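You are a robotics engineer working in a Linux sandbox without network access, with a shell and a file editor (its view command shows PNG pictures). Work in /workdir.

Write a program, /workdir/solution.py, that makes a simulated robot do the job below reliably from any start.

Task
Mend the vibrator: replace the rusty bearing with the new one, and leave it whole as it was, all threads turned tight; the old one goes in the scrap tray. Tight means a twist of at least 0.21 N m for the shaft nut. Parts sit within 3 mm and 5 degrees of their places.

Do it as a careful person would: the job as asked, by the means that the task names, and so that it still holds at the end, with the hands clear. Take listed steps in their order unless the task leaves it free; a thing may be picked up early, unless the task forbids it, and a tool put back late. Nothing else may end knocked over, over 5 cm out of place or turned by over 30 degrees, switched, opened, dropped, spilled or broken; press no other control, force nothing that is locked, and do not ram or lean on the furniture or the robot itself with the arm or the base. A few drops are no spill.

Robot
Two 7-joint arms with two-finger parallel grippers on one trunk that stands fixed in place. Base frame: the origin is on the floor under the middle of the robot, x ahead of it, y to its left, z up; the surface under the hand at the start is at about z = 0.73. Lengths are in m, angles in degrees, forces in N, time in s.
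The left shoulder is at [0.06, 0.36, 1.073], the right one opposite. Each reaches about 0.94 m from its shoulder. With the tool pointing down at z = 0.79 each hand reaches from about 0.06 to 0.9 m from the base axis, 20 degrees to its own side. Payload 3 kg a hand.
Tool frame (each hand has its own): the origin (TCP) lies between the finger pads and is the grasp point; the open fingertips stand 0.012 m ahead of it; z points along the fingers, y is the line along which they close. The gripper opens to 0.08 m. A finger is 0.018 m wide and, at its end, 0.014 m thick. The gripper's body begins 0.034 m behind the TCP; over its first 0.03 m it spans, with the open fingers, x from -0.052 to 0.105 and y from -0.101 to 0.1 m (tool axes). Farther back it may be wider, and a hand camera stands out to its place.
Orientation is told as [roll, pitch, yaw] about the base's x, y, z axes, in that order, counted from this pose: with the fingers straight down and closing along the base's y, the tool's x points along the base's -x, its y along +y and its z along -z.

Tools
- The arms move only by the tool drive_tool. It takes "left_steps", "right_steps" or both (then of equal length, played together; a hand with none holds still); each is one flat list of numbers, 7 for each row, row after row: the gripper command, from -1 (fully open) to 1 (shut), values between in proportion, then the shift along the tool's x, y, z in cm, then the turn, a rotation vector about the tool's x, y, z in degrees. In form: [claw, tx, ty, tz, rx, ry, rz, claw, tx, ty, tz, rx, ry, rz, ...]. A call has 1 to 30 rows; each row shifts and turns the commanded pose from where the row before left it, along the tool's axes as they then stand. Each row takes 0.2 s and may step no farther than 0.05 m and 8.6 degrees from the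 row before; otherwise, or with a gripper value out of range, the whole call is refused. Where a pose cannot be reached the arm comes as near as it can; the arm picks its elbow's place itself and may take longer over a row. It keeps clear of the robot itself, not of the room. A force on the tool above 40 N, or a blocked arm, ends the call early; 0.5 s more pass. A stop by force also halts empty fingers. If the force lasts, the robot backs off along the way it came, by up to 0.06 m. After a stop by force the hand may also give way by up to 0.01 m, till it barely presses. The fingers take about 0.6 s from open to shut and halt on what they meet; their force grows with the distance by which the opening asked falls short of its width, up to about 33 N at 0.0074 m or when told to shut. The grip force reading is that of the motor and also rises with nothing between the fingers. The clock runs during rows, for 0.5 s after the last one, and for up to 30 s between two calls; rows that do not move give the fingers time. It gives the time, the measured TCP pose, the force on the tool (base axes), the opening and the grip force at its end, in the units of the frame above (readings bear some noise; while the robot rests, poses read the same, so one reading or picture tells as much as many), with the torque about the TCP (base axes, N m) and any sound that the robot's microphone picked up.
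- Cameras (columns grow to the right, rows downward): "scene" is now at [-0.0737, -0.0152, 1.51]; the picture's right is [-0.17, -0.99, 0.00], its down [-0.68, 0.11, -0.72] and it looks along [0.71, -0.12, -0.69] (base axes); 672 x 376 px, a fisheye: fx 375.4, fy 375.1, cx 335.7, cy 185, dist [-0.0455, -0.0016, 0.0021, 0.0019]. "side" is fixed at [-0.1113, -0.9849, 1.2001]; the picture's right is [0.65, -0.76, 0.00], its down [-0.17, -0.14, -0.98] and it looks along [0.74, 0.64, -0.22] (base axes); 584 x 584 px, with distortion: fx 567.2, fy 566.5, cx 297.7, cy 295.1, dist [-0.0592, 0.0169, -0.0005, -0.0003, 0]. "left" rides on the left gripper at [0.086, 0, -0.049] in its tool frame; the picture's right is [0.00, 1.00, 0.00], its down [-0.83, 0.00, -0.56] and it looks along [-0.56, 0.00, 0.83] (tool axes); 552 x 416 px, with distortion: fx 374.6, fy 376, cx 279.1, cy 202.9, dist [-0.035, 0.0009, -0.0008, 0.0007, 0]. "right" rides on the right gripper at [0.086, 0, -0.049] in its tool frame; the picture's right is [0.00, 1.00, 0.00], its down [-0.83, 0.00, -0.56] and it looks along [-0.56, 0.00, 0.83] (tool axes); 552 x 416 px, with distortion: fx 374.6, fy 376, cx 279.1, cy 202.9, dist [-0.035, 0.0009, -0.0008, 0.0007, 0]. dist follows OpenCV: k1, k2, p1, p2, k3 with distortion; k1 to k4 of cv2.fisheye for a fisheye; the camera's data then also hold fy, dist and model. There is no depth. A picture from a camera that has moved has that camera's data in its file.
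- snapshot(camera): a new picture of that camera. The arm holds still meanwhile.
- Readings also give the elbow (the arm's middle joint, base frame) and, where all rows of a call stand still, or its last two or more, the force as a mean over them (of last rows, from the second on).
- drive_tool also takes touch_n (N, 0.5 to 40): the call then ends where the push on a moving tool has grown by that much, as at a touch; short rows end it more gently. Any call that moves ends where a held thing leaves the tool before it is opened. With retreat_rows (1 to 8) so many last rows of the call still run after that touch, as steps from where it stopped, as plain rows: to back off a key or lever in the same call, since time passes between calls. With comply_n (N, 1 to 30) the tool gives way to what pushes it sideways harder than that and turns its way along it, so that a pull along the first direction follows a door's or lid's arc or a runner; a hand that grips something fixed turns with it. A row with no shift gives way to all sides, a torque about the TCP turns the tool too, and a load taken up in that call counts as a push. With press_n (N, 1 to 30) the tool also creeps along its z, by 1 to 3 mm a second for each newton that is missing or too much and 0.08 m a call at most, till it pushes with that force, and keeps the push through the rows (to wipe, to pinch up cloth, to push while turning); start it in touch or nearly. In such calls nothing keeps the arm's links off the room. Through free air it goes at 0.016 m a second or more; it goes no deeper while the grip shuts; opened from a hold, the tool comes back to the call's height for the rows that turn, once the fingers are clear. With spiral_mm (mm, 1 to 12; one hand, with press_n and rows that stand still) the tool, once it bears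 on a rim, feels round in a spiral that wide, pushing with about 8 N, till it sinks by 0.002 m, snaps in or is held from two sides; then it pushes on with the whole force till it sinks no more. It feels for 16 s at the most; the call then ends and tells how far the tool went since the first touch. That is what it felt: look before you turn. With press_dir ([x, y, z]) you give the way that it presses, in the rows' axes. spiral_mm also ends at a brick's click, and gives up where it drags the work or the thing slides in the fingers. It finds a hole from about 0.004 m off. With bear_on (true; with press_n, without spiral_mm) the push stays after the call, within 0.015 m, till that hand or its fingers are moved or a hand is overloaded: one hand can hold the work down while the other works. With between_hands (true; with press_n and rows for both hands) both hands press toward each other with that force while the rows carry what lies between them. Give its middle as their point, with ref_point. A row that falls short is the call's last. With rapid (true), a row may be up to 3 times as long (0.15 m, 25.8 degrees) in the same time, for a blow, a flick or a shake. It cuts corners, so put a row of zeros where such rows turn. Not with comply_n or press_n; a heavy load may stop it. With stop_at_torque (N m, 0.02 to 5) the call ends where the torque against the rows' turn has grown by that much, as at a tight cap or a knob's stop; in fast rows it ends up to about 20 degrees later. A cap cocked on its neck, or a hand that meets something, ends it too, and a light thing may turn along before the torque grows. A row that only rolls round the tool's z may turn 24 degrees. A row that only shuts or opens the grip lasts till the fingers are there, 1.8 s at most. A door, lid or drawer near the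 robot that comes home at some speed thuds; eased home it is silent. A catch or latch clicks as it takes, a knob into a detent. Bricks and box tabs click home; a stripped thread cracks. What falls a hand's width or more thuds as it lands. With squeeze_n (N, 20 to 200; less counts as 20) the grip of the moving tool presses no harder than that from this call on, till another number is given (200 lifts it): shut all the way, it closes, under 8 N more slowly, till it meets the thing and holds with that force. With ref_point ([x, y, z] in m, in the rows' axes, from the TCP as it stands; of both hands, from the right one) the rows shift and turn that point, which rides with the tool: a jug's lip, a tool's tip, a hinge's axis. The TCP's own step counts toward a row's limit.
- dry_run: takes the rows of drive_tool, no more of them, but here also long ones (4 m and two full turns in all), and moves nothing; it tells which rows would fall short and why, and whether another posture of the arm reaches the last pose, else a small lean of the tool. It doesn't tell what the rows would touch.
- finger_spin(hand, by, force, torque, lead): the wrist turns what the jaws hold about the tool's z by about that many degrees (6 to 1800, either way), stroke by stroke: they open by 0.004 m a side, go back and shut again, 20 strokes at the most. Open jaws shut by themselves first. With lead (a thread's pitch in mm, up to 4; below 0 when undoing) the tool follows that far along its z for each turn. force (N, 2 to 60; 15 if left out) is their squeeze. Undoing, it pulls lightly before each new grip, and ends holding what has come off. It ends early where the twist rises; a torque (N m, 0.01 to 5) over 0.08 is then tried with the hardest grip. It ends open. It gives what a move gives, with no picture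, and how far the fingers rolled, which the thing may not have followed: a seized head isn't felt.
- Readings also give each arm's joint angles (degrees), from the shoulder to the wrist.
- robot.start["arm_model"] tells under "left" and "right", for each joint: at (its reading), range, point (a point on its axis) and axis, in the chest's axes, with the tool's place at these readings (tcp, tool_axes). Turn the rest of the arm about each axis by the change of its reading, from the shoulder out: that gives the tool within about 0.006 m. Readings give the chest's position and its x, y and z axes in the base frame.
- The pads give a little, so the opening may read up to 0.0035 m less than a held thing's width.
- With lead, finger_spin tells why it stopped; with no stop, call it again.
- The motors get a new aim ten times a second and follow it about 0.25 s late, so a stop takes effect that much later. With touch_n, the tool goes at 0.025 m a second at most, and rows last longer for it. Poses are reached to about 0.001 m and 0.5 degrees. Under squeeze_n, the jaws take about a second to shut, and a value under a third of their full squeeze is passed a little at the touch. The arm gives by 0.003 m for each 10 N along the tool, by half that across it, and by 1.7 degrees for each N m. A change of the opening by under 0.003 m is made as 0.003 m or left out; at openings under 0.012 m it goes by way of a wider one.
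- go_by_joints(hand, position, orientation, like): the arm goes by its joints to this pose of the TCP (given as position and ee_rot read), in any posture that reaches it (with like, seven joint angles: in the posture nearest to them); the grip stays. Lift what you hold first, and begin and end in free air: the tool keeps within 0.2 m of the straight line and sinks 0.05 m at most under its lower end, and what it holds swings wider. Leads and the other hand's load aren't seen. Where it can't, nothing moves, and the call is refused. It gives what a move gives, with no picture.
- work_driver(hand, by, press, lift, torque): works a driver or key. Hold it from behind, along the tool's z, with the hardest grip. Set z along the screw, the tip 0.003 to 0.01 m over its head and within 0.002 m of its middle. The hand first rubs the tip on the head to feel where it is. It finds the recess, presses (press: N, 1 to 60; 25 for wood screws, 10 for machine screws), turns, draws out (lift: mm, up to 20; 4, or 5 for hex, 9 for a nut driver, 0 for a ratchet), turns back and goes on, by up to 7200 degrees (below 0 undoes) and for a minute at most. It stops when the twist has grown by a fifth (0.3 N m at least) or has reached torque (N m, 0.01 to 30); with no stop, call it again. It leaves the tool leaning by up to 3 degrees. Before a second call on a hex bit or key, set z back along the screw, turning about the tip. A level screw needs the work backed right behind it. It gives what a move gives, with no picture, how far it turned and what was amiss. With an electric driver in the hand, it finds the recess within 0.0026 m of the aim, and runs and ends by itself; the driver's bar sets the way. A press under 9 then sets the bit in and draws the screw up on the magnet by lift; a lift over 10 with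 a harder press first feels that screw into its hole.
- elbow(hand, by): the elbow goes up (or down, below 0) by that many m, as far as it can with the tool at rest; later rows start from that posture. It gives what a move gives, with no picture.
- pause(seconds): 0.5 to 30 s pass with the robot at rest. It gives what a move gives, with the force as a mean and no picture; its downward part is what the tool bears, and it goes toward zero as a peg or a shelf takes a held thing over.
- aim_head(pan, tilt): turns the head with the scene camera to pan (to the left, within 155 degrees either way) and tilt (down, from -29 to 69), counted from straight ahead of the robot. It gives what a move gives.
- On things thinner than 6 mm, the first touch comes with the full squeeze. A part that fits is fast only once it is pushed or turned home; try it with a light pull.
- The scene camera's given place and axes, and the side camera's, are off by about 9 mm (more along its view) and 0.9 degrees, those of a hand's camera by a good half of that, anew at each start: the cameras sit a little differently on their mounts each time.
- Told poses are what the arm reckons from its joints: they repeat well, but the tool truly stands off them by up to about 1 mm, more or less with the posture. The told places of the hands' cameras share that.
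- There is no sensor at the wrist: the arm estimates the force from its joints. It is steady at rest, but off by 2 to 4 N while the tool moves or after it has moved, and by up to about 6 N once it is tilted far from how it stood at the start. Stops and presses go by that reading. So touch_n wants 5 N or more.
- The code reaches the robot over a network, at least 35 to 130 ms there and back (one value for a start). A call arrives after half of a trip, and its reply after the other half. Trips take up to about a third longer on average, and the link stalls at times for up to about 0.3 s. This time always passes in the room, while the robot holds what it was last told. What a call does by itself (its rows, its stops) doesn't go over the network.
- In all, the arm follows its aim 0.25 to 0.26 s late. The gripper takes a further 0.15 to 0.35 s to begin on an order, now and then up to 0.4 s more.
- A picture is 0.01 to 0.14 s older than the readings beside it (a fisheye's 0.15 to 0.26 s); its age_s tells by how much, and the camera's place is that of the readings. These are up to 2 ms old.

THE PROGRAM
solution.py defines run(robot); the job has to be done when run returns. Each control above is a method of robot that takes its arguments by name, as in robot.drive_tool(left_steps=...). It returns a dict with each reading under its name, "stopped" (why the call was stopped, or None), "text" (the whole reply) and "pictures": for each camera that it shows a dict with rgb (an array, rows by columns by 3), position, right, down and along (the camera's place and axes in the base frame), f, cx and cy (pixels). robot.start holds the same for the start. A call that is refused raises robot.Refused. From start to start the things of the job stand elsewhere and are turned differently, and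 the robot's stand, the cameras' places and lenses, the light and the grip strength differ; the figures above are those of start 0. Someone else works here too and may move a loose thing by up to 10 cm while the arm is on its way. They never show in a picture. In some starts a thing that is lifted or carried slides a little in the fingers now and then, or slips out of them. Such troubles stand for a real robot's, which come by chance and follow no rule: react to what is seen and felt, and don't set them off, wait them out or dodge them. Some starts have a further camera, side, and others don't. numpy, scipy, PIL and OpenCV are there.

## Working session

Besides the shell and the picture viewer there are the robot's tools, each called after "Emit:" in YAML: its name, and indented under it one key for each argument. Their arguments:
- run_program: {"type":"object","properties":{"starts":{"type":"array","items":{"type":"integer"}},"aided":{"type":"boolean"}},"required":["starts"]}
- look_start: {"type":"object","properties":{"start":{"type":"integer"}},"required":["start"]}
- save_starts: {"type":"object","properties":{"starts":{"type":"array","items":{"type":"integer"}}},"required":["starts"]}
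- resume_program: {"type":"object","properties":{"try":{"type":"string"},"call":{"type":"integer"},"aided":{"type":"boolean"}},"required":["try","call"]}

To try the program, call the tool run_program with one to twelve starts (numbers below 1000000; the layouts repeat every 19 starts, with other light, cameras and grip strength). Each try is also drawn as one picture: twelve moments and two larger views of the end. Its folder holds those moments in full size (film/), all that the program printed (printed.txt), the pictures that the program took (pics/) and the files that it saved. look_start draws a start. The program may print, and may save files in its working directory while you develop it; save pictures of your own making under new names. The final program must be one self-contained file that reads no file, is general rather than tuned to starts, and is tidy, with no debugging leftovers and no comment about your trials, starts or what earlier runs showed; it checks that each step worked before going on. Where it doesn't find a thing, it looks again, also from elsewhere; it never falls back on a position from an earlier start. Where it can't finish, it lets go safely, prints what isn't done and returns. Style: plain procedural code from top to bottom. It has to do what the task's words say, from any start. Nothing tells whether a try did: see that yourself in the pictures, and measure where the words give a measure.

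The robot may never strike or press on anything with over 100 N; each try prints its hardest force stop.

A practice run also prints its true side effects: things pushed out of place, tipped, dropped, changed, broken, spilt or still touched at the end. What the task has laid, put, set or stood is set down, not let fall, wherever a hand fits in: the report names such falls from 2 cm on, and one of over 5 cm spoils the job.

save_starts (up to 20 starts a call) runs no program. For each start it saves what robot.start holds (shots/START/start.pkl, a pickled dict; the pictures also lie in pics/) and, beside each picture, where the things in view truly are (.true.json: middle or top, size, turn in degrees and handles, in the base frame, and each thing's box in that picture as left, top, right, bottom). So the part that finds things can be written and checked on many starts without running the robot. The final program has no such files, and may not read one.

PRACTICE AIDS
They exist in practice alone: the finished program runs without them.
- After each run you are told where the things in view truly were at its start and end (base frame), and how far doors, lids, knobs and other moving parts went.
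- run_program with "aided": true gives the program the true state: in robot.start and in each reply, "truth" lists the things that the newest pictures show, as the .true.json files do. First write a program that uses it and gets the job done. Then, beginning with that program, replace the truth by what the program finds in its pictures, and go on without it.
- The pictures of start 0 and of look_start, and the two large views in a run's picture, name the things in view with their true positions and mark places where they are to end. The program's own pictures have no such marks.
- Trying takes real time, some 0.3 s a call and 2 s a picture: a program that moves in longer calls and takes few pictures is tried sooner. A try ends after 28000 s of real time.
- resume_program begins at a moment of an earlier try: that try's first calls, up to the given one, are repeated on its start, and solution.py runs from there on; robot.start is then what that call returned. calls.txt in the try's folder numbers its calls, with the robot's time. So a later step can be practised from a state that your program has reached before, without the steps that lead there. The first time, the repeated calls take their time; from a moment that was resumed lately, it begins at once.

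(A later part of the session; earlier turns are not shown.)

```bash
cd /workdir && cat src/b_motion.py
```

```text
# ---------------------------------------------------------------- room for the hands

SIDE = {'right': 1, 'left': -1}
ARM = 0.719
STUD_TOP = TABLE + 0.161
SEAT = {'cover': 0.080, 'nut': 0.143, 'upper weight': 0.131, 'lower weight': 0.119, 'spacer': 0.107,
        'old bearing': 0.087, 'new bearing': 0.087}
MAP_CORNER, MAP_CELL, MAP_SHAPE = np.array([0.1, -0.9]), 0.004, (300, 450)


def cells(points):
    index = np.round((points[..., :2] - MAP_CORNER) / MAP_CELL).astype(np.int32)
    return np.clip(index, 0, np.array(MAP_SHAPE, np.int32) - 1)


def grown(grid, by):
    size = 2 * round(by / MAP_CELL) + 1
    return cv2.dilate(grid, cv2.getStructuringElement(cv2.MORPH_ELLIPSE, (size, size)))


def loose_things(without):
    return {name: pose[0] for name, pose in S['at'].items() if name != without and name not in S['stack']}


def terrain(without, margin):
    """A map of the heights of the table and all on it but one part, grown sideways by margin."""
    top = np.maximum(S['leaflet'], TABLE)

    def add(outline, z, filled=True):
        layer, corners = np.zeros_like(top), [np.ascontiguousarray(cells(outline)[:, ::-1])]
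        if filled:
            cv2.fillPoly(layer, corners, z)
        else:
            cv2.polylines(layer, corners, True, z, 2)
        np.maximum(top, layer, out=top)

    bolts = [(circle(0.007) + corner, 0.016) for corner in box(0.13, 0.13)]
    motor = [(box(0.16, 0.16), 0.008), (circle(0.058), 0.08), (box(0.04, 0.052) + [0.06, 0], 0.06),
             (circle(0.046), 0.087), (circle(0.008), STUD_TOP - TABLE)]
    stack = [(circle(PARTS[name]['radius']), SEAT[name] + PARTS[name]['height'])
             for name in S['stack'] if name != without]
    for yaw in S['motor yaws']:
        for outline, height in motor + bolts + stack:
            add(S['axis'][:2] + outline @ level(yaw)[:2, :2].T, TABLE + height)
    for name in loose_things(without):
        points = place(S['at'][name], PARTS[name]['points'])
        add(hull(points[:, :2]), points[:, 2].max(), filled=name != 'tray')
    return grown(top, margin)


def block(xs, ys, zs):
    spans = [np.linspace(a, b, int(abs(b - a) / 0.012) + 2) for a, b in (xs, ys, zs)]
    return np.stack(np.meshgrid(*spans), -1).reshape(-1, 3)


HAND = np.vstack([block((-0.022, 0.022), (-0.102, 0.102), (-0.034, -0.045)),
                  block((-0.032, 0.032), (-0.102, 0.102), (-0.06, -0.1)),
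                  block((-0.052, -0.03), (-0.03, 0.03), (-0.045, -0.075)),
                  block((0.03, 0.106), (-0.025, 0.025), (-0.034, -0.075)),
                  block((-0.05, 0.05), (-0.05, 0.05), (-0.11, -0.16))])
JAW = np.vstack([block((-0.009, 0.009), (0, 0.014), (0.012, -0.01)),
                 block((-0.011, 0.011), (0.012, 0.036), (-0.028, -0.034))])
FOREARM = block((-0.2, 0.05), (-0.05, 0.05), (-0.075, -0.07))


def shoulder(hand):
    return np.array(S['now']['chest position']) + [0.06, -0.36 * SIDE[hand], 0]


def heading(hand, point):
    x, y = point[:2] - shoulder(hand)[:2]
    return np.degrees(np.arctan2(y, x))


def mid_yaw(hand, point):
    """The tool's yaw at this point with the wrist midway between its stops."""
    return heading(hand, point) + 45 * SIDE[hand]


def wrist_yaw(hand, pose):
    middle = mid_yaw(hand, pose[0])
    return middle + wrap(np.degrees(np.arctan2(-pose[1][0, 1], pose[1][1, 1])) - middle)


def lean(axes):
    return 180 - tilt_of(axes)


def wrist_centre(hand, pose):
    behind = pose[0] - 0.207 * pose[1][:, 2]
    inward = shoulder(hand) - behind
    inward -= pose[1][:, 2] * (inward @ pose[1][:, 2])
    return behind + 0.088 * inward / np.linalg.norm(inward)


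def stretch(hand, pose):
    return np.linalg.norm(wrist_centre(hand, pose) - shoulder(hand))


def in_reach(hand, pose, spare=0.012):
    """Whether the arm gets to this pose with so much length to spare and the wrist off its stops."""
    twist = abs(wrist_yaw(hand, pose) - mid_yaw(hand, pose[0]))
    toward = pose[1][:2, 2] @ level(heading(hand, pose[0]))[:2, 0]
    return 0.3 < stretch(hand, pose) < ARM - spare and twist < 145 and toward > -0.25


def clearance(hand, pose, opening, room, load=np.zeros((0, 3))):
    """How far hand, forearm and load (points in the tool's frame) stay above the map room."""
    jaw = JAW + [0, opening / 2, 0]
    wrist = wrist_centre(hand, pose)
    points = np.vstack([place(pose, np.vstack([HAND + [0, 0, 0.004], jaw, jaw * [1, -1, 1], load])),
                        place((wrist, level(heading(hand, wrist))), FOREARM)])
    return (points[:, 2] - room[tuple(cells(points).T)]).min()


def crowded(name, points):
    """Which of these points bring the part near some other loose thing."""
    return sum((np.linalg.norm(points[..., :2] - p[:2], axis=-1) < PARTS[name]['radius'] + PARTS[other]['radius'] + 0.03
                for other, p in loose_things(name).items()), np.zeros(points.shape[:-1])) > 0


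def free_spots(name, wish):
    """Bare places with space around them for a hand; first those near wish that have a free way to the motor."""
    spots = np.argwhere(S['bare'][::5, ::5]) * 5 * MAP_CELL + MAP_CORNER
    others = [(S['axis'], 0.21)] + [(p, 0.2 if {name, other} & {'cover', 'tray'} else 0.115)
                                    for other, p in loose_things(name).items()]
    for point, gap in others:
        spots = spots[np.linalg.norm(spots - point[:2], axis=1) > gap]
    blocked = crowded(name, np.linspace(spots, S['axis'][:2], 20)).any(0)
    spots = spots[np.argsort(np.linalg.norm(spots - wish[:2], axis=1) + 0.12 * blocked)]
    return np.c_[spots, np.full(len(spots), TABLE)]


# ---------------------------------------------------------------- moving the arms

def call(control, **arguments):
    try:
        reply = getattr(S['robot'], control)(**arguments)
    except S['robot'].Refused as refusal:
        raise RuntimeError(f'the robot refused {control}: {refusal}')
    S['now'].update(reply)
    return reply


def look(camera):
    return make_view(call('snapshot', camera=camera)['pictures'][camera], camera, S['now'])


def tool(hand):
    return told_pose(S['now'], hand)


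def raised(pose, by):
    return pose[0] + UP * by, pose[1]


def at_height(pose, z):
    return raised(pose, z - pose[0][2])


def poses_between(hand, start, goal, step):
    """The way from one pose to another; where the tool's lean changes, it bows toward the shoulder."""
    yaw0, yaw1 = wrist_yaw(hand, start), wrist_yaw(hand, goal)
    rest = level(-yaw0) @ start[1]
    tip = Rotation.from_matrix(rest.T @ level(-yaw1) @ goal[1]).as_rotvec(degrees=True)
    inward = (shoulder(hand) - (start[0] + goal[0]) / 2) * [1, 1, 0]
    bow = np.clip(min(0.005 * (np.linalg.norm(tip) - 12), np.linalg.norm(inward) - 0.5), 0, None)
    count = int(max((np.linalg.norm(goal[0] - start[0]) + 3 * bow) / step,
                    (abs(yaw1 - yaw0) + np.linalg.norm(tip)) / 8)) + 1
    return [(start[0] + (goal[0] - start[0]) * t + inward / np.linalg.norm(inward) * bow * np.sin(np.pi * t),
             level(yaw0 + (yaw1 - yaw0) * t) @ rest @ turn(tip * t)) for t in np.linspace(0, 1, count + 1)]


def rows_along(hand, poses):
    steps = [compose(inverse(a), b) for a, b in zip(poses, poses[1:])]
    return [[S['claw'][hand], *shift * 100, *Rotation.from_matrix(R).as_rotvec(degrees=True)]
            for shift, R in steps] + still(hand)


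def still(hand, count=1):
    return [[S['claw'][hand], 0, 0, 0, 0, 0, 0]] * count


def drive(hand, rows, **options):
    """Play rows and keep track of the commanded pose. Returns whether an asked-for stop ended them."""
    for first in range(0, len(rows), 30):
        some = rows[first:first + 30]
        reply = call('drive_tool', **{hand + '_steps': [float(number) for row in some for number in row]}, **options)
        stopped = reply['stopped'] or ''
        last = re.search(r'row (\d+)', stopped)
        for row in some[:int(last[1]) - 1 if last else None]:
            S['aim'][hand] = compose(S['aim'][hand], (np.array(row[1:4]) / 100, turn(row[4:])))
        S['heard'] += re.findall(r'heard: (.*)', reply['text'])
        if "row's line" in stopped:
            S['aim'][hand] = tool(hand)[0], S['aim'][hand][1]
        elif stopped or 'out of reach' in reply['text']:
            S['aim'][hand] = tool(hand)
        if 'asked' in stopped:
            return True
        if stopped:
            raise RuntimeError(stopped.split(';')[0])
        if np.linalg.norm(tool(hand)[0] - S['aim'][hand][0]) > 0.03:
            S['aim'][hand] = tool(hand)
    return False


def follow(hand, poses, **options):
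    touched = drive(hand, rows_along(hand, poses), **options)
    if not options and np.linalg.norm(tool(hand)[0] - poses[-1][0]) > 0.01:
        raise RuntimeError(f'the {hand} arm fell short')
    return touched


def move(hand, goal, step=0.04, **options):
    return follow(hand, poses_between(hand, S['aim'][hand], goal, step), **options)


def settle(hand, goal):
    """Go to a pose, and take up what friction in the joints leaves of the way."""
    for attempt in range(3):
        p, R = tool(hand)
        askew = np.degrees(Rotation.from_matrix(R.T @ goal[1]).magnitude()) > 0.8
        if np.linalg.norm((goal[0] - p)[:2]) < 0.0005 and abs(goal[0][2] - p[2]) < 0.001 and not askew:
            break
        if attempt:
            S['aim'][hand] = goal[0] + 0.7 * (p - goal[0]), R if askew else goal[1]
        move(hand, goal)


def feel(hand, z, force=8, step=0.003):
    """Go straight up or down to height z; returns whether something stopped the tool on the way."""
    return move(hand, at_height(S['aim'][hand], z), step, touch_n=force)


def travel(hand, goal):
    """Go over all that is in the way. A held part takes a low way clear of other things and ends above the goal."""
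    start, opening = S['aim'][hand], 0.04 * (1 - S['claw'][hand])
    name = next((name for name in S['held'] if S['held'][name][0] == hand), None)
    if name:
        load = place(S['held'][name][1], PARTS[name]['body'])
        room, opening = terrain(name, 0.016) + 0.01, S['now'][hand + '_opening']
        room = np.maximum(room, TABLE + (0.038 if name == 'old bearing' else 0.018))
        detours = [(S['axis'] + level(angle) @ [gap, 0, 0], axes) for axes in (start[1], goal[1])
                   for angle in range(90, 271, 18) for gap in (0.15, 0.19, 0.27)]
    else:
        load, room, detours = np.zeros((0, 3)), np.maximum(terrain(None, 0.03) + 0.02, TABLE + 0.125), []
    ways, step = [], 0.02 if name else 0.03
    for stops in [[]] + [[stop] for stop in detours if in_reach(hand, stop)]:
        stops = [at_height(pose, TABLE + 0.1) for pose in [start, *stops, goal]]
        poses = [pose for a, b in zip(stops, stops[1:]) for pose in poses_between(hand, a, b, step)[:-1]] + stops[-1:]
        points = np.array([p for p, _ in poses])
        gone = np.r_[0, np.cumsum(np.linalg.norm(np.diff(points, axis=0), axis=1))]
        heights = np.array([pose[0][2] - clearance(hand, pose, opening, room, load) for pose in poses])
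        heights[[0, -1]] = np.maximum(heights[[0, -1]], [start[0][2], goal[0][2]])
        heights = (heights - np.abs(gone - gone[:, None]) * np.sqrt((0.046 / step) ** 2 - 1)).max(1)
        way = [at_height(*pair) for pair in zip(poses, heights)]
        risk = (heights - TABLE) ** 2 + (0.006 * crowded(name, points) if name else 0)
        ways.append((np.hypot(np.diff(gone), np.diff(heights)) @ risk[1:]
                     + 0.002 * sum(stretch(hand, pose) > ARM - 0.004 for pose in way), way))
    way = min(ways, key=lambda way: way[0])[1]
    ends = [way[-1]] if name else poses_between(hand, way[-1], goal, 0.04)
    follow(hand, poses_between(hand, start, way[0], 0.04) + way[1:] + ends[1:])


def claw_for(opening):
    return float(np.clip(1 - opening / 0.04, -1, 1))


def jaws(hand, opening):
    S['claw'][hand] = claw_for(opening)
    drive(hand, still(hand, 2))


def park(hand):
    """Take a hand out of the way, and bring its elbow back up where it has wandered sideways."""
    point = shoulder(hand) + [0.36, -0.2 * SIDE[hand], 0.04]
    yaw = float(heading(hand, point))
    if np.linalg.norm(S['aim'][hand][0] - point) > 0.02:
        travel(hand, (point, tool_axes(yaw, 0)))
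    if abs(S['now'][hand + '_joint angles'][2]) > 25:
        call('go_by_joints', hand=hand, position=point.tolist(), orientation=[0, 0, yaw],
             like=[yaw * SIDE[hand], -25, 0, 138, 0, 67, 0])
        S['aim'][hand] = tool(hand)
```

```bash
cd /workdir && sed -n 1,420p src/c_job.py
```

```text
# ---------------------------------------------------------------- looking around

GOOD_FIT = 0.45
ON_THE_LEVEL, ANY_WAY = [3, 3, 1.5, 0, 0, 4], [4, 4, 5, 12, 12, 6]


def survey():
    """Find the motor, the tray and the new bearing, and map the leaflet and the bare table."""
    for hand in SIDE:
        park(hand)
    for pan, tilt in ((0, 47), (15, 42), (-15, 52)):
        call('aim_head', pan=pan, tilt=tilt)
        call('pause', seconds=0.5)
        view = look('scene')
        image, seen = from_above(view, (0.45, -0.35), MAP_CELL, (100, 140), TABLE)
        S['white']['scene'] = np.median(image[seen], axis=0)
        for name, z in (('cover', TABLE + SEAT['cover']), ('tray', TABLE), ('new bearing', TABLE)):
            found = guesses(view, name, np.array([0.7, 0, z]), 0.55)
            if found and found[0][1] > 0.4:
                S['at'][name] = found[0][0]
        if len(S['at']) == 3:
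            break
    if 'cover' not in S['at']:
        raise RuntimeError('the motor is not to be seen')
    rough = S['axis'] = S['at']['cover'][0]
    S['motor yaws'] = range(0, 360, 15)
    map_table(view)
    S['main'] = min(SIDE, key=lambda hand: np.linalg.norm(shoulder(hand) - rough) - 0.02 * SIDE[hand])
    if not spot_part(use(S['main']), 'cover', rough, 0.13):
        raise RuntimeError('the hand camera does not show the cover')
    S['axis'] = S['at']['cover'][0]
    shift = (S['axis'] - rough) * [1, 1, 0]
    S['at'].update({name: (p + shift, S['at'][name][1]) for name, p in loose_things(None).items()})
    view['eye'] = view['eye'] + shift
    map_table(view)
    for name in {'tray', 'new bearing'} - set(S['at']):
        locate(name)


def map_table(view):
    image, seen = from_above(view, MAP_CORNER, MAP_CELL, MAP_SHAPE, TABLE)
    shade = cv2.GaussianBlur(image / S['white']['scene'], (0, 0), 1.2)
    x, y = np.indices(MAP_SHAPE) * MAP_CELL + (MAP_CORNER - S['axis'][:2])[:, None, None]
    white = seen & (shade.min(2) > 1.3) & (x > -0.1) & (np.abs(y) < 0.7)
    white = cv2.morphologyEx(white.astype(np.uint8), cv2.MORPH_OPEN, np.ones((3, 3)))
    count, labels, stats, _ = cv2.connectedComponentsWithStats(grown(white, 0.01))
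    S['leaflet'] = np.zeros(MAP_SHAPE, np.float32)
    for label in range(1, count):
        if stats[label, cv2.CC_STAT_AREA] * MAP_CELL ** 2 > 0.02:
            outline = hull(np.argwhere((labels == label) & (white > 0))[:, ::-1])
            cv2.fillConvexPoly(S['leaflet'], outline.astype(np.int32), TABLE + 0.27)
    grey = seen & (shade.min(2) > 0.68) & (shade.max(2) < 1.4) & (np.ptp(shade, axis=2) < 0.15)
    near = (x > -0.36) & (x < 0.02) & (np.abs(y) < 0.55)
    S['bare'] = near & (grown((~grey).astype(np.uint8), 0.06) == 0) & (grown(S['leaflet'], 0.16) == 0)


def camera_on(point, distance, yaw, pitch=0):
    """The tool pose from which the hand's camera looks at a point."""
    R = tool_axes(yaw, pitch)
    return point - R @ (np.array([0.086, 0, -0.049]) + distance * np.array([-0.56, 0, 0.83])), R


def use(hand):
    """Put the other arm aside; at a hand's first use, learn how its camera sits."""
    for arm in SIDE:
        if arm != hand or abs(S['now'][arm + '_joint angles'][2]) > 55:
            park(arm)
    S['hand'], side = hand, SIDE[hand]
    for attempt in range(3):
        if hand in S['white']:
            return hand
        room = terrain(None, 0.14)
        spots = np.argwhere(S['bare'] & (room < TABLE + 0.04)) * MAP_CELL + MAP_CORNER
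        wish = (S['axis'][0] - 0.2 - 0.04 * attempt, -side * (0.2 + 0.08 * attempt))
        centre = np.r_[spots[np.linalg.norm(spots - wish, axis=1).argmin()], TABLE]
        S['claw'][hand] = -1
        views = []
        for distance, yaw, pitch in ((0.3, 0, 0), (0.17, -20, 0), (0.17, 80, 0), (0.18, 170, 0),
                                     (0.18, 120, 42), (0.3, 120, 42)):
            goal = camera_on(centre, distance, heading(hand, centre) + side * yaw, pitch)
            (move if views else travel)(hand, goal)
            views.append(look(hand))
        if fit_mount(hand, views, centre) < 0.0006:
            S['white'][hand] = np.median(np.vstack([v['image'][v['free'] > 0][::20] for v in views]), axis=0)
    if hand not in S['white']:
        raise RuntimeError(f'the {hand} camera could not be calibrated')
    return hand


def main_first():
    return sorted(SIDE, key=lambda hand: hand != S['main'])


def on_axis(height):
    return np.r_[S['axis'][:2], TABLE + height]


def lowest(name, pose):
    return place(pose, PARTS[name]['body'])[:, 2].min()


def upright(name):
    return tilt_of(S['at'][name][1]) < 0.01


def levelled(pose):
    return (pose[0], level(yaw_of(pose[1]))) if tilt_of(pose[1]) < 5 else pose


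def on_shaft(name, pose):
    return (name != 'tray' and np.linalg.norm((pose[0] - S['axis'])[:2]) < 0.004 and tilt_of(pose[1]) < 15
            and TABLE + SEAT[name] - 0.004 < pose[0][2] < STUD_TOP)


def in_front(name):
    """What may hide a part that sits on the motor."""
    if name == 'cover':
        return []
    above = S['stack'][S['stack'].index(name) + 1:] if name in S['stack'] else []
    shaft = 'shaft', (on_axis(SEAT['old bearing']), np.eye(3))
    return [(other, S['at'][other]) for other in above if other in S['at']] + [shaft]


def believe(name, fits, least):
    """Remember the best of the fitted poses, if it is good enough and not inside something else."""
    room = terrain(name, 0)
    for pose, quality in sorted(fits, key=lambda result: -result[1]):
        core = place(pose, PARTS[name]['core'])
        buried = np.mean(core[:, 2] < room[tuple(cells(core).T)] - 0.003)
        if quality > least and (name in S['stack'] or on_shaft(name, pose) or buried < 0.35):
            S['at'][name] = levelled(pose)
            return S['at'][name]
    return None


def see(view, name, centre, reach):
    """The part's pose, if the view shows it as it was known to lie, or upright near centre."""
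    starts = [guess for guess, _ in guesses(view, name, centre, reach)]
    starts += [levelled(S['at'][name])] if name in S['at'] else []
    fits = [fit([view], name, start, ON_THE_LEVEL, in_front(name)) for start in starts]
    return believe(name, fits, GOOD_FIT - 0.1 * (name in S['stack']) + 0.1 * (name == 'tray'))


def viewpoints(hand, point, distance, yaw):
    """Up to three tool poses from which the hand's camera looks at a point, about along yaw if it can."""
    room = terrain(None, 0.02)
    goals = [camera_on(point, distance, yaw + change) for change in (0, 45, -45, 90, -90, 135, -135, 180)]
    return [goal for goal in goals if in_reach(hand, goal) and clearance(hand, goal, 0.08, room) > 0.01][:3]


def spot_part(hand, name, centre, reach):
    """Look for an upright part around centre from high up, from one side and then from others."""
    distance = 0.36 if centre[2] < TABLE + 0.01 else 0.22
    for goal in viewpoints(hand, centre + UP * PARTS[name]['height'], distance, heading(hand, centre)):
        travel(hand, goal)
        if see(look(hand), name, centre, reach):
            return True
    return False


def search(name, centre, reach):
    """Look around centre from three sides for a part that may lie in any way; two views must agree."""
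    x, y, _ = S['axis'] - centre
    high = centre[2] > TABLE + 0.05
    goals = {hand: viewpoints(hand, centre, 0.24 if high else 0.32,
                              heading(hand, centre) if high else np.degrees(np.arctan2(y, x))) for hand in SIDE}
    hand = max(SIDE, key=lambda hand: (len(goals[hand]), hand == S['hand']))
    if len(goals[hand]) < 2:
        return False
    views = []
    for goal in sorted(goals[use(hand)], key=lambda goal: wrist_yaw(hand, goal)):
        travel(hand, goal)
        views.append(look(hand))
    starts = [guess for view in views for rest in [np.eye(3), *PARTS[name]['toppled']]
              for guess, _ in guesses(view, name, centre, reach, rest)]
    if high:
        starts += [guess for height in np.arange(SEAT[name], 0.16, 0.005)
                   for guess, _ in guesses(views[1], name, on_axis(height), 0.002)[:1]]
    pose = believe(name, [fit(views, name, start, ANY_WAY, in_front(name), blur=6) for start in starts], GOOD_FIT)
    for other, p in loose_things(name).items():
        if pose and np.linalg.norm(p - pose[0]) < 0.12:
            any(see(view, other, np.r_[p[:2], TABLE], 0.06) for view in views)
    return pose is not None


def locate(name):
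    """Find a part that is not where it was thought to be: on the table, on the motor or on its shaft."""
    last = np.r_[S['at'].pop(name, [S['axis']])[0][:2], TABLE]
    if name in S['stack']:
        S['stack'].remove(name)
    table = [on_axis(0) + [x, y, 0] for x in (-0.33, -0.11, 0.11) for y in (-0.36, -0.12, 0.12, 0.36)]
    places = [(p, 0.17) for p in table + [last]]
    if name != 'tray':
        places += [(on_axis(height), 0.06) for height in (0.095, 0.135)]
    places.sort(key=lambda spot: np.linalg.norm((spot[0] - last)[:2]) - spot[0][2] / 2)
    if not any(search(name, centre, reach) for centre, reach in places):
        raise LookupError(f'the {name} is not to be found')
    if on_shaft(name, S['at'][name]):
        S['at'][name] = S['at'][name][0], level(yaw_of(S['at'][name][1]))
        S['stack'].append(name)


# ---------------------------------------------------------------- taking hold and setting down

# How high on its axis a part is gripped, its width there, and the tool's pitch at the motor:
# over the spacer and the bearing an upright hand would meet the end of the shaft.
GRIP = {'cover': (0.0985, 0.0255, 0), 'nut': (0.0075, 0.0285, 0),
        'upper weight': (0.006, 0.0525, 0), 'lower weight': (0.006, 0.0525, 0), 'spacer': (0.006, 0.027, 42),
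        'old bearing': (0.014, 0.04, 42), 'new bearing': (0.014, 0.04, 42)}
PITCHES = (0, 20, -20, 35, 47)


def open_width(name):
    return min(GRIP[name][1] + 0.024, 0.08)


def grip_pose(name, pose, yaw, pitch):
    """The tool's pose for a grip across the part's axis, midway between its faces and with just the fingertips."""
    axes, middle = tool_axes(yaw, pitch), place(pose, UP * GRIP[name][0])
    across = (place(pose, PARTS[name]['points']) - middle) @ axes[:, 1]
    back = pose[1][:, 2] if ('bearing' in name or name == 'cover') and tilt_of(pose[1]) < 135 else UP
    shift = axes[:, 1] * (across.max() + across.min()) / 2 * ('weight' in name)
    return middle + shift + back * (0.0085 + 0.003 * abs(pitch) / 42), axes


def grip_yaws(name):
    """The tool's yaws at which the fingers find opposite faces of the part as it lies."""
    R = S['at'][name][1]
    sideways = 35 < tilt_of(R) < 145
    x, y, _ = R[:, 2 if sideways else 0]
    if 'weight' in name:
        turns = np.add.outer([90, 270], [0] if name in S['stack'] else [] if sideways else [0, 11, -11, 23, -23])
    elif 'bearing' in name and tilt_of(R) > 145:
        turns = np.add.outer([0, 180], [0, 20, -20])
    else:
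        turns = np.arange(0, 360, 180 if sideways else 30 if name == 'nut' else 5)
    return np.degrees(np.arctan2(y, x)) + turns.ravel()


def standing(name, spot, R):
    """The pose of a part that is turned so and just touches the level of spot."""
    return spot - UP * lowest(name, (np.zeros(3), R)), R


def righted(hand, name, held, axes):
    """How a part, held so in a tool with these axes, is turned when it stands as upright as the hand's bulk allows."""
    flat = np.full(MAP_SHAPE, TABLE)
    for R in sorted(turn(np.outer(range(-120, 121), axes[:, 1])) @ axes @ held[1], key=tilt_of):
        goal = compose(standing(name, on_axis(0), R), inverse(held))
        if lean(goal[1]) < 72 and clearance(hand, goal, open_width(name), flat) > -0.002:
            return R
    return axes @ held[1]


def all_grips(name, hands):
    """Grips (hand, yaw, pitch); first those that set the part upright, come along its axis and suit the wrist."""
    p, R = S['at'][name]

    def rank(grip):
        hand, yaw, pitch = grip
        pose = grip_pose(name, (p, R), yaw, pitch)
        left = tilt_of(righted(hand, name, compose(inverse(pose), (p, R)), pose[1])) if tilt_of(R) > 35 else 0
        handy = heading(hand, p) + 160 * SIDE[hand] if pitch > 0 else mid_yaw(hand, p)
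        return left // 8, round(lean(R.T @ pose[1]) / 15), hands.index(hand), abs(pitch), abs(wrap(yaw - handy))

    return sorted(((hand, yaw, pitch) for hand in hands for yaw in grip_yaws(name) for pitch in PITCHES), key=rank)


def choose_grip(name, choices):
    """The first of the choices that is in reach and has room, also between the hand's body and the part."""
    body = place(S['at'][name], PARTS[name]['body'])
    for margin in (0.03, 0.012, 0.004):
        room = terrain(name, margin)
        for hand, yaw, pitch in choices:
            goal = grip_pose(name, S['at'][name], yaw, pitch)
            if (in_reach(hand, goal) and clearance(hand, goal, open_width(name), room) > -0.003
                    and place(inverse(goal), body)[:, 2].min() > -0.032):
                return hand, yaw, pitch
    return None


def holds(hand, width):
    return abs(S['now'][hand + '_opening'] - width) < 0.005 and S['now'][hand + '_gripper_force'] > 10


def close_on(hand, name):
    jaws(hand, 0)
    S['width'] = GRIP[name][1] if upright(name) else max(S['now'][hand + '_opening'], 0.012)
    if not holds(hand, S['width']):
        raise RuntimeError(f'the fingers missed the {name}')
    S['held'] = {name: (hand, compose(inverse(tool(hand)), S['at'][name]))}


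def held_pose(name):
    hand, held = S['held'][name]
    return compose(tool(hand), held)


def let_go(hand, name):
    S['at'][name] = held_pose(name)
    S['held'] = {}
    jaws(hand, open_width(name))


def check_hold(hand, name):
    """Measure how the part lies in the fingers now; returns whether the picture tells."""
    if not holds(hand, S['width']):
        raise RuntimeError(f'the {name} has left the fingers')
    views = [look(hand)]
    p, R = held_pose(name)
    pose, quality = fit(views, name, (p, R), [1.5, 1.5, 1, 0.5, 0.5, 3])
    position, axes = tool(hand)
    starts = [(p, R)]
    if quality < 0.6:
        starts += [(position + turn(a * axes[:, 1]) @ (p - position) + axes @ [x, 0, z], turn(a * axes[:, 1]) @ R)
                   for a in (0, -10, 10) for x in (0, -0.005, 0.005) for z in (0, 0.005, 0.01, 0.015)]
    slid, slid_quality = max((fit(views, name, start, [3, 3, 3, 5, 5, 5], blur=6) for start in starts),
                             key=lambda result: result[1])
    if slid_quality > quality + 0.07:
        pose, quality = slid, slid_quality
    if quality > GOOD_FIT:
        S['held'] = {name: (hand, compose(inverse(tool(hand)), pose))}
    return quality > GOOD_FIT


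def reach_down(hand, name, z):
    """Lower the open fingers round a part. A touch is tried again harder, since the reading may be off."""
    slack = 0.002 if name in S['stack'] else 0.006
    if all(feel(hand, z, force, 0.004) and tool(hand)[0][2] > z + slack for force in (8, 12)):
        raise RuntimeError(f'the fingers met something above the {name}')


def pick_up(name, hand, yaw, pitch):
    """Take a part off the table; returns False where it lies otherwise than thought and needs another grip."""
    use(hand)
    S['claw'][hand] = claw_for(open_width(name))
    p, R = S['at'][name]
    travel(hand, raised(grip_pose(name, (p, R), yaw, pitch), 0.06))
    pose = see(look(hand), name, np.r_[p[:2], lowest(name, (p, R))], 0.12)
    if pose is None:
        raise RuntimeError(f'the {name} is no longer where it was')
    turned = min(wrap(grip_yaws(name) - yaw), key=abs, default=90)
    if np.linalg.norm(pose[0] - p) > 0.012 or abs(turned) > 15 or tilt_of(R.T @ pose[1]) > 20:
        return False
    goal = grip_pose(name, pose, yaw + turned, pitch)
    settle(hand, raised(goal, 0.03))
    reach_down(hand, name, goal[0][2])
    close_on(hand, name)
    return True


def lower_onto(hand, name, z, sure):
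    """Lower the held part till it stands on a surface at height z, and let go; sure: its hold is known."""
    rest = z + tool(hand)[0][2] - lowest(name, held_pose(name))
    for force in (7, 11):
        if not feel(hand, rest - (0.014 if sure else 0.035), force):
            raise RuntimeError(f'nothing bears the {name}')
        if tool(hand)[0][2] < rest + 0.003:
            break
    if sure and tool(hand)[0][2] > rest + 0.012:
        row, column = cells(tool(hand)[0])
        S['bare'][max(row - 20, 0):row + 20, column - 20:column + 20] = False
        raise RuntimeError(f'something lies under the {name}')
    let_go(hand, name)
    move(hand, raised(S['aim'][hand], 0.06))


def table_goal(hand, name):
    """A tool pose that stands the held part on a free place, upright and turned as on the motor if the arm can.

    The bearings, and whatever the other arm brings, go where both arms reach.
    """
    held, room = S['held'][name][1], terrain(name, 0.03)
    R, period = righted(hand, name, held, S['aim'][hand][1]), PARTS[name]['period']
    both = 'bearing' in name or hand != S['main']
    wish = [-0.23, 0, 0] if both else [-0.18, -0.36, 0] if name == 'cover' else [-0.25, -0.17, 0]
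    spots = [spot for spot in free_spots(name, on_axis(0) + np.multiply(wish, [1, SIDE[S['main']], 1]))
             if not both or all(np.linalg.norm((spot - shoulder(arm))[:2]) < 0.7 for arm in SIDE)]
    by = wrap(yaw_of(S['home'][name][1]) - yaw_of(R), period) if period > 90 and tilt_of(R) < 35 else 0
    for by in (by, by - np.sign(by) * period, by / 2, 0, 45, -45, 90, -90, 135, -135, 180):
        for spot in spots[:80]:
            goal = compose(standing(name, spot, level(by) @ R), inverse(held))
            if in_reach(hand, goal, 0.03) and clearance(hand, goal, open_width(name), room) > -0.0025:
                return goal
    raise RuntimeError(f'there is no place for the {name}')


def set_down(name):
    """Stand the held part on the table, and see how it lies then."""
    hand = S['held'][name][0]
    for _ in range(3):
        travel(hand, table_goal(hand, name))
        before = held_pose(name)
        sure = check_hold(hand, name)
        if tilt_of(before[1].T @ held_pose(name)[1]) < 4:
            break
    lower_onto(hand, name, TABLE, sure)
    p, R = S['at'][name]
    if tilt_of(R) > 20 or not see(look(hand), name, np.r_[p[:2], TABLE], 0.12) or not upright(name):
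        locate(name)


def drag_clear(name):
    """Press the shut fingertips on a part that no grip fits, and draw it to where there is more room."""
    core, body = (place(S['at'][name], PARTS[name][points]) for points in ('core', 'body'))
    top = core.mean(0)
    top[2] = body[np.linalg.norm((body - top)[:, :2], axis=1) < 0.018, 2].max()
    rooms = [terrain(name, margin) for margin in (0.004, 0.02, 0.045)]

    def hindrance(way):
        swept = tuple(cells(np.vstack([body + way * share for share in (0.3, 0.6, 1)])).T)
        return sum(np.mean(room[swept] > body[:, 2].min() + 0.004) for room in rooms) + 0.3 * way[0]

    for way in sorted((level(angle) @ [0.07, 0, 0] for angle in range(0, 360, 20)), key=hindrance)[:6]:
        for pitch, hand, change in product(PITCHES, main_first(), sorted(range(-135, 136, 15), key=abs)):
            goal = top + UP * 0.013, tool_axes(mid_yaw(hand, top) + change, pitch)
            if all(in_reach(hand, pose) and clearance(hand, pose, 0, rooms[0]) > -0.002
                   for pose in ((goal[0] + way * share, goal[1]) for share in (0, 0.5, 1))):
```

```bash
cd /workdir && sed -n 420,810p src/c_job.py
```

```text
                   for pose in ((goal[0] + way * share, goal[1]) for share in (0, 0.5, 1))):
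                S['claw'][use(hand)] = 0.95
                travel(hand, raised(goal, 0.02))
                feel(hand, goal[0][2] - 0.015)
                pressed = raised(S['aim'][hand], -0.002)
                move(hand, pressed, touch_n=15)
                move(hand, (pressed[0] + way, pressed[1]), 0.005, touch_n=25)
                move(hand, raised(S['aim'][hand], 0.06))
                S['at'][name] = S['at'][name][0] + way, S['at'][name][1]
                return locate(name)
    raise LookupError(f'no hand can get at the {name}')


def restage(name):
    """Move a part that lies awkwardly to a free place, where it stands upright."""
    for _ in range(8):
        if name in S['stack']:
            raise RuntimeError(f'the {name} is back on the shaft')
        grip = choose_grip(name, all_grips(name, main_first()))
        if grip is None:
            drag_clear(name)
        elif pick_up(name, *grip):
            set_down(name)
            if upright(name):
                return
    raise LookupError(f'the {name} cannot be set upright')


# ---------------------------------------------------------------- the nut

def rolls(hand, by, swing):
    count = int(abs(by) / swing - 0.01) + 1
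    return [[S['claw'][hand], 0, 0, 0, 0, 0, -by / count]] * count


def grip_nut(hand, yaw, lift):
    """Open, wind the wrist to this yaw, and take the nut that stands so far above its seat."""
    S['claw'][hand] = claw_for(0.04)
    drive(hand, still(hand) + rolls(hand, yaw - wrist_yaw(hand, S['aim'][hand]), 22.5) + still(hand))
    S['at']['nut'] = on_axis(SEAT['nut'] + lift), level(yaw)
    settle(hand, raised(grip_pose('nut', S['at']['nut'], yaw, 0), 0.0005))
    jaws(hand, 0)
    if not holds(hand, GRIP['nut'][1]):
        raise RuntimeError('the fingers missed the nut')


def stroke_ends(hand):
    """The ends of the wrist's stroke, with the nut's corners in the grooves of the pads at both."""
    low = mid_yaw(hand, S['axis']) - 135
    low += wrap(yaw_of(S['at']['nut'][1]) - low, 30)
    return low, low + 270


def unscrew(hand):
    """Turn the nut till a light pull lifts it off its thread."""
    low, high = stroke_ends(hand)
    lift = S['at']['nut'][0][2] - TABLE - SEAT['nut']
    for stroke in range(16):
        grip_nut(hand, low, min(lift, 0.007))
        drive(hand, rolls(hand, high - low, 22.5 if stroke else 12) + still(hand, 2))
        lift += 0.00125 * (high - low) / 360
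        if lift > 0.007:
            S['at']['nut'] = on_axis(SEAT['nut'] + 0.007), level(high)
            close_on(hand, 'nut')
            if not feel(hand, tool(hand)[0][2] + 0.008, 7, 0.002):
                return
            S['held'] = {}
    raise RuntimeError('the nut does not come off')


def tighten(hand):
    """Run the nut down, and in small steps turn it on till it bears well over the twist that is asked."""
    low, high = stroke_ends(hand)
    idle = []
    for stroke in range(14):
        grip_nut(hand, high, max(0.007 - 0.00094 * (stroke + 0.5), 0))
        twists, widths = [], []
        while wrist_yaw(hand, S['aim'][hand]) > low + 1:
            drive(hand, rolls(hand, -3, 3) + still(hand, 3))
            twists.append(S['now'][hand + '_moment'][2])
            widths.append(S['now'][hand + '_opening'])
            idle += twists[:len(idle) == stroke]
            borne = np.mean(twists[-3:]) - np.median(idle)
            print('TW', stroke, round(wrist_yaw(hand, S['aim'][hand]) - high), twists[-1], round(borne, 2), widths[-1])
            if len(twists) > 2 and borne > (0.28 if widths[-1] > min(widths) + 0.0006 else 0.38):
                print('TIGHT', stroke, np.median(idle), borne, twists[-3:])
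                return
            if borne < 0.12:
                left = low - wrist_yaw(hand, S['aim'][hand])
                drive(hand, rolls(hand, left, 22.5 if stroke < 6 else 8) + still(hand, 2), stop_at_torque=0.25)
                twists = []
    raise RuntimeError('the nut does not come tight')


# ---------------------------------------------------------------- the steps of the job

WEIGHT_LEAD = 4


def motor_yaw(name):
    """The tool's yaw for taking a part off the motor and putting it on."""
    hand = S['main']
    if 'weight' in name:
        middle = mid_yaw(hand, S['axis'])
        return middle + wrap(S['motor yaws'][0] + 90 - middle, 180)
    return 125 * SIDE[hand] if GRIP[name][2] else 0


def note_weights(hand):
    """See how the weights are turned while the nut still holds them."""
    travel(hand, (on_axis(SEAT['nut'] + 0.066), tool_axes(0, 0)))
    view = look(hand)
    weight = (see(view, 'nut', on_axis(SEAT['nut']), 0.01)
              and see(view, 'upper weight', on_axis(SEAT['upper weight']), 0.004))
    if not weight:
        raise RuntimeError('nut and weights are not to be seen')
    S['motor yaws'] = [yaw_of(weight[1])]


def lift_off(name):
    """Take the topmost part off the motor."""
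    hand = use(S['main'])
    S['claw'][hand] = claw_for(open_width(name))
    if name == 'nut' and len(S['motor yaws']) > 1:
        note_weights(hand)
    p, R = S['at'].setdefault(name, (on_axis(SEAT[name]), level(S['motor yaws'][0])))
    yaw = motor_yaw(name)
    yaw += min(wrap(grip_yaws(name) - yaw), key=abs)
    goal = grip_pose(name, (p, R), yaw, GRIP[name][2])
    above = at_height(goal, max(goal[0][2], STUD_TOP) + 0.025)
    travel(hand, above)
    settle(hand, above)
    reach_down(hand, name, goal[0][2])
    pose = see(look(hand), name, p, 0.006)
    if pose is None:
        raise RuntimeError(f'the {name} is not to be seen on the motor')
    print('HOME', name, wrap(yaw_of(pose[1]), 180), pose[0][:2] * 1000)
    home = level(S['motor yaws'][0]) if 'weight' in name else pose[1]
    S['home'].setdefault(name, (pose[0], home))
    if name == 'nut':
        S['axis'] = S['home'][name][0]
        unscrew(hand)
    else:
        settle(hand, grip_pose(name, pose, yaw + min(wrap(grip_yaws(name) - yaw), key=abs), GRIP[name][2]))
        close_on(hand, name)
    clear = tool(hand)[0][2] + STUD_TOP + 0.008 - held_pose(name)[0][2]
    if name == 'cover':
        move(hand, raised(S['aim'][hand], 0.016), 0.002, touch_n=40)
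    if all(feel(hand, clear, force, 0.005) for force in (12, 18)):
        raise RuntimeError(f'the {name} sticks on the shaft')
    S['stack'].remove(name)


def take_off(name):
    """Take a part off the motor, or from where it has fallen, and stand it on the table."""
    if name in S['stack']:
        lift_off(name)
        set_down(name)
        if upright(name):
            return
    restage(name)


def tray_goal(hand, held, axes, spare):
    """A tool pose that lays the bearing, held so and with the tool leaning as axes do, inside the tray."""
    p, R = S['at']['tray']
    load = place(held, PARTS['old bearing']['body'])
    handy = heading(hand, p) + 172 * SIDE[hand] if lean(axes) > 10 else mid_yaw(hand, p)
    offsets = sorted(block((-0.04, 0.04), (-0.025, 0.025), (0.004, 0.004))[::2], key=np.linalg.norm)
    for margin in (0.015, 0.01, 0.005):
        room = terrain('old bearing', margin)
        for change in (0, -15, 15, -30, 30, -45, 45, -60, 60, -90, 90):
            turned = level(handy + change - wrist_yaw(hand, (p, axes))) @ axes @ held[1]
            for offset in offsets:
                goal = compose(standing('old bearing', p + R @ offset, turned), inverse(held))
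                if in_reach(hand, goal, spare) and clearance(hand, goal, open_width('old bearing'), room, load) > 0:
                    return goal
    return None


def in_tray(name):
    x, y, _ = place(inverse(S['at']['tray']), place(S['at'][name], PARTS[name]['body'])).T
    return np.abs(x).max() < 0.082 and np.abs(y).max() < 0.062


def scrap_grip(hand, name):
    """A grip on the bearing with which the hand reaches into the tray."""
    for spare in (0.02, 0.006):
        for pitch in (0, 20, 35):
            grip = choose_grip(name, [grip for grip in all_grips(name, [hand]) if grip[2] == pitch])
            pose = grip and grip_pose(name, S['at'][name], *grip[1:])
            if grip and tray_goal(hand, compose(inverse(pose), S['at'][name]), pose[1], spare):
                return grip
    return None


def watch_tray():
    """Look where the tray stands now; returns the hand that is nearer to it."""
    def nearer():
        return min(SIDE, key=lambda hand: np.linalg.norm(shoulder(hand) - S['at']['tray'][0]))

    if not spot_part(use(nearer()), 'tray', S['at']['tray'][0], 0.15):
        locate('tray')
    return nearer()


def scrap(name):
    """Lay the rusty bearing in the tray."""
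    hand = watch_tray()
    for _ in range(6):
        grip = scrap_grip(hand, name)
        if grip is None and in_tray(name):
            return
        if grip is None:
            restage(name)
        elif pick_up(name, *grip):
            break
    else:
        raise LookupError('the tray is out of reach')
    held, axes = S['held'][name][1], S['aim'][hand][1]
    goal = tray_goal(hand, held, axes, 0.015) or tray_goal(hand, held, axes, 0.004)
    if goal is None:
        raise RuntimeError('the tray is out of reach')
    travel(hand, goal)
    lower_onto(hand, name, TABLE + 0.004, check_hold(hand, name))
    seen = see(look(hand), name, np.r_[S['at'][name][0][:2], TABLE + 0.004], 0.03)
    watch_tray()
    if seen is None or not in_tray(name):
        raise RuntimeError('the old bearing is not to be seen in the tray')


def fitting_grips(name):
    """The grips with which the main arm can carry a part from the table straight onto the motor."""
    hand, yaw, pitch = S['main'], motor_yaw(name), GRIP[name][2]
    R = S['at'][name][1]
    if not upright(name):
        return []
    if name in ('cover', 'nut', 'spacer'):
        return [(hand, yaw + change, pitch) for change in (0, 30, -30, 60, -60, 90, -90, 120, -120)]
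    turned = wrap(yaw_of(R) - yaw_of(S['home'][name][1]), PARTS[name]['period'])
    return [(hand, yaw + turned, pitch)] if 'weight' in name or abs(turned) < 25 else []


def seat_goal(hand, name, held):
    """The tool pose that puts the held part at its home."""
    p, R = S['home'][name]
    turned = wrap(wrist_yaw(hand, compose((p, R), inverse(held))) - motor_yaw(name))
    if name == 'cover':
        R = level(yaw_of(compose(tool(hand), held)[1]))
    elif name in ('nut', 'spacer'):
        R = level(-turned) @ R
    elif name == 'new bearing':
        R = level(wrap(turned, 180) - turned) @ R
    return compose((p, R), inverse(held))


def thread_on(hand, name):
    """Lower the held part over the shaft as far as it goes by itself; returns the tool's goal."""
    over = STUD_TOP + 0.005 - S['home'][name][0][2]
    travel(hand, raised(seat_goal(hand, name, S['held'][name][1]), over + 0.005))
    short = {'nut': 0.01, 'cover': 0.005}.get(name, 0.003)
    for nudge in ((0, 0), (0, 0), (1, 0), (-1, 0), (0, 1), (0, -1)):
        if not check_hold(hand, name):
            raise RuntimeError(f'it is not clear how the {name} lies in the fingers')
        goal = seat_goal(hand, name, S['held'][name][1])
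        goal = goal[0] + np.r_[nudge, 0] * 0.0012, goal[1]
        settle(hand, raised(goal, over))
        for force in (7, 12):
            feel(hand, goal[0][2] + (0.002 if name == 'nut' else -0.005), force)
            if tool(hand)[0][2] < goal[0][2] + short:
                return goal
        move(hand, raised(goal, over), 0.005)
    raise RuntimeError(f'the {name} does not go onto the shaft')


def press_home(hand, z):
    """Press the cover down till it is heard to snap on."""
    for step in (0.0015, 0.003, 0.005):
        feel(hand, z - 0.016, 35, step)
        print('COVER', S['heard'], tool(hand)[0][2] - z)
        if any('snap' in sound for sound in S['heard']):
            return
        move(hand, at_height(S['aim'][hand], z + 0.001))
    raise RuntimeError('the cover does not snap on')


def put_on(name):
    """Fetch a part from the table and fit it to the motor."""
    hand = S['main']
    S['home']['new bearing'] = S['home']['old bearing']
    if name in S['stack']:
        take_off(name)
    for _ in range(10):
        grip = choose_grip(name, fitting_grips(name))
        if grip is None:
            restage(name)
        elif pick_up(name, *grip):
            break
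    else:
        raise LookupError(f'the {name} cannot be taken as the motor needs it')
    S['heard'] = []
    goal = thread_on(hand, name)
    if 'weight' in name:
        p, R = S['home'][name]
        lead = compose((held_pose(name)[0], level(WEIGHT_LEAD) @ R), inverse(S['held'][name][1]))
        move(hand, lead)
    if name == 'cover':
        press_home(hand, goal[0][2])
    let_go(hand, name)
    S['stack'].append(name)
    if name == 'nut':
        tighten(hand)
        jaws(hand, open_width(name))
    move(hand, at_height(S['aim'][hand], max(STUD_TOP, tool(hand)[0][2]) + 0.03))
    view = look(hand)
    pose = see(view, name, S['home'][name][0], 0.01)
    if name == 'nut':
        weight = see(view, 'upper weight', S['home']['upper weight'][0], 0.004)
        print('WEIGHT', weight and wrap(yaw_of(weight[1]), 180), wrap(S['motor yaws'][0], 180), [t['yaw'] for t in S['now'].get('truth') or [] if 'moon' in t['name']])
    if pose is None or np.linalg.norm(pose[0] - S['home'][name][0]) > 0.004:
        raise RuntimeError(f'the {name} is not in its place')


def make_safe():
    """After a mishap, put down what is still held and lift the empty hand clear."""
    hand = S['hand']
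    for name in list(S['held']):
        p = held_pose(name)[0]
        if holds(hand, S['width']) and np.linalg.norm((p - S['axis'])[:2]) < 0.006 and p[2] < STUD_TOP:
            feel(hand, tool(hand)[0][2] + TABLE + SEAT[name] - p[2])
        elif holds(hand, S['width']):
            set_down(name)
            return
        let_go(hand, name)
    if S['claw'][hand] > 0.9:
        jaws(hand, min(S['now'][hand + '_opening'] + 0.02, 0.08))
    z = tool(hand)[0][2]
    if z < STUD_TOP + 0.05:
        feel(hand, z + 0.06, 20, 0.005)


def persist(step, name):
    """Do a step of the job; after a mishap, find the part anew and do the step again."""
    mishaps = []
    while len(mishaps) < 8:
        try:
            if mishaps:
                make_safe()
                locate(name)
                if mishaps[-2:-1] == mishaps[-1:] and 'fingers m' in mishaps[-1] and name not in S['stack']:
                    drag_clear(name)
            return step(name)
        except RuntimeError as mishap:
            print(f'Trouble with the {name}: {mishap}.')
            mishaps.append(str(mishap))
    raise LookupError(f'the {name} gives too much trouble')


def run(robot):
    S.clear()
    S.update({'robot': robot, 'now': dict(robot.start), 'claw': {'left': -1, 'right': -1}, 'hand': 'right',
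              'mount': {}, 'white': {}, 'leaflet': np.zeros(MAP_SHAPE, np.float32),
              'motor yaws': [], 'at': {}, 'home': {}, 'held': {}, 'heard': [],
              'stack': ['old bearing', 'spacer', 'lower weight', 'upper weight', 'nut', 'cover']})
    S['aim'] = {hand: tool(hand) for hand in SIDE}
    steps = ([(take_off, name) for name in S['stack'][::-1]] + [(scrap, 'old bearing')]
             + [(put_on, name) for name in ['new bearing'] + S['stack'][1:]])
    try:
        survey()
        while steps:
            persist(*steps[0])
            steps.pop(0)
        print('The vibrator is mended.')
    except (RuntimeError, LookupError) as reason:
        print(f'Giving up: {reason}. Not done:', ', '.join(f"{step.__name__.replace('_', ' ')} the {name}"
                                                          for step, name in steps))
    try:
        if steps:
            make_safe()
        for hand in SIDE:
            park(hand)
    except RuntimeError as reason:
        print(f'The hands could not be taken clear: {reason}.')
```

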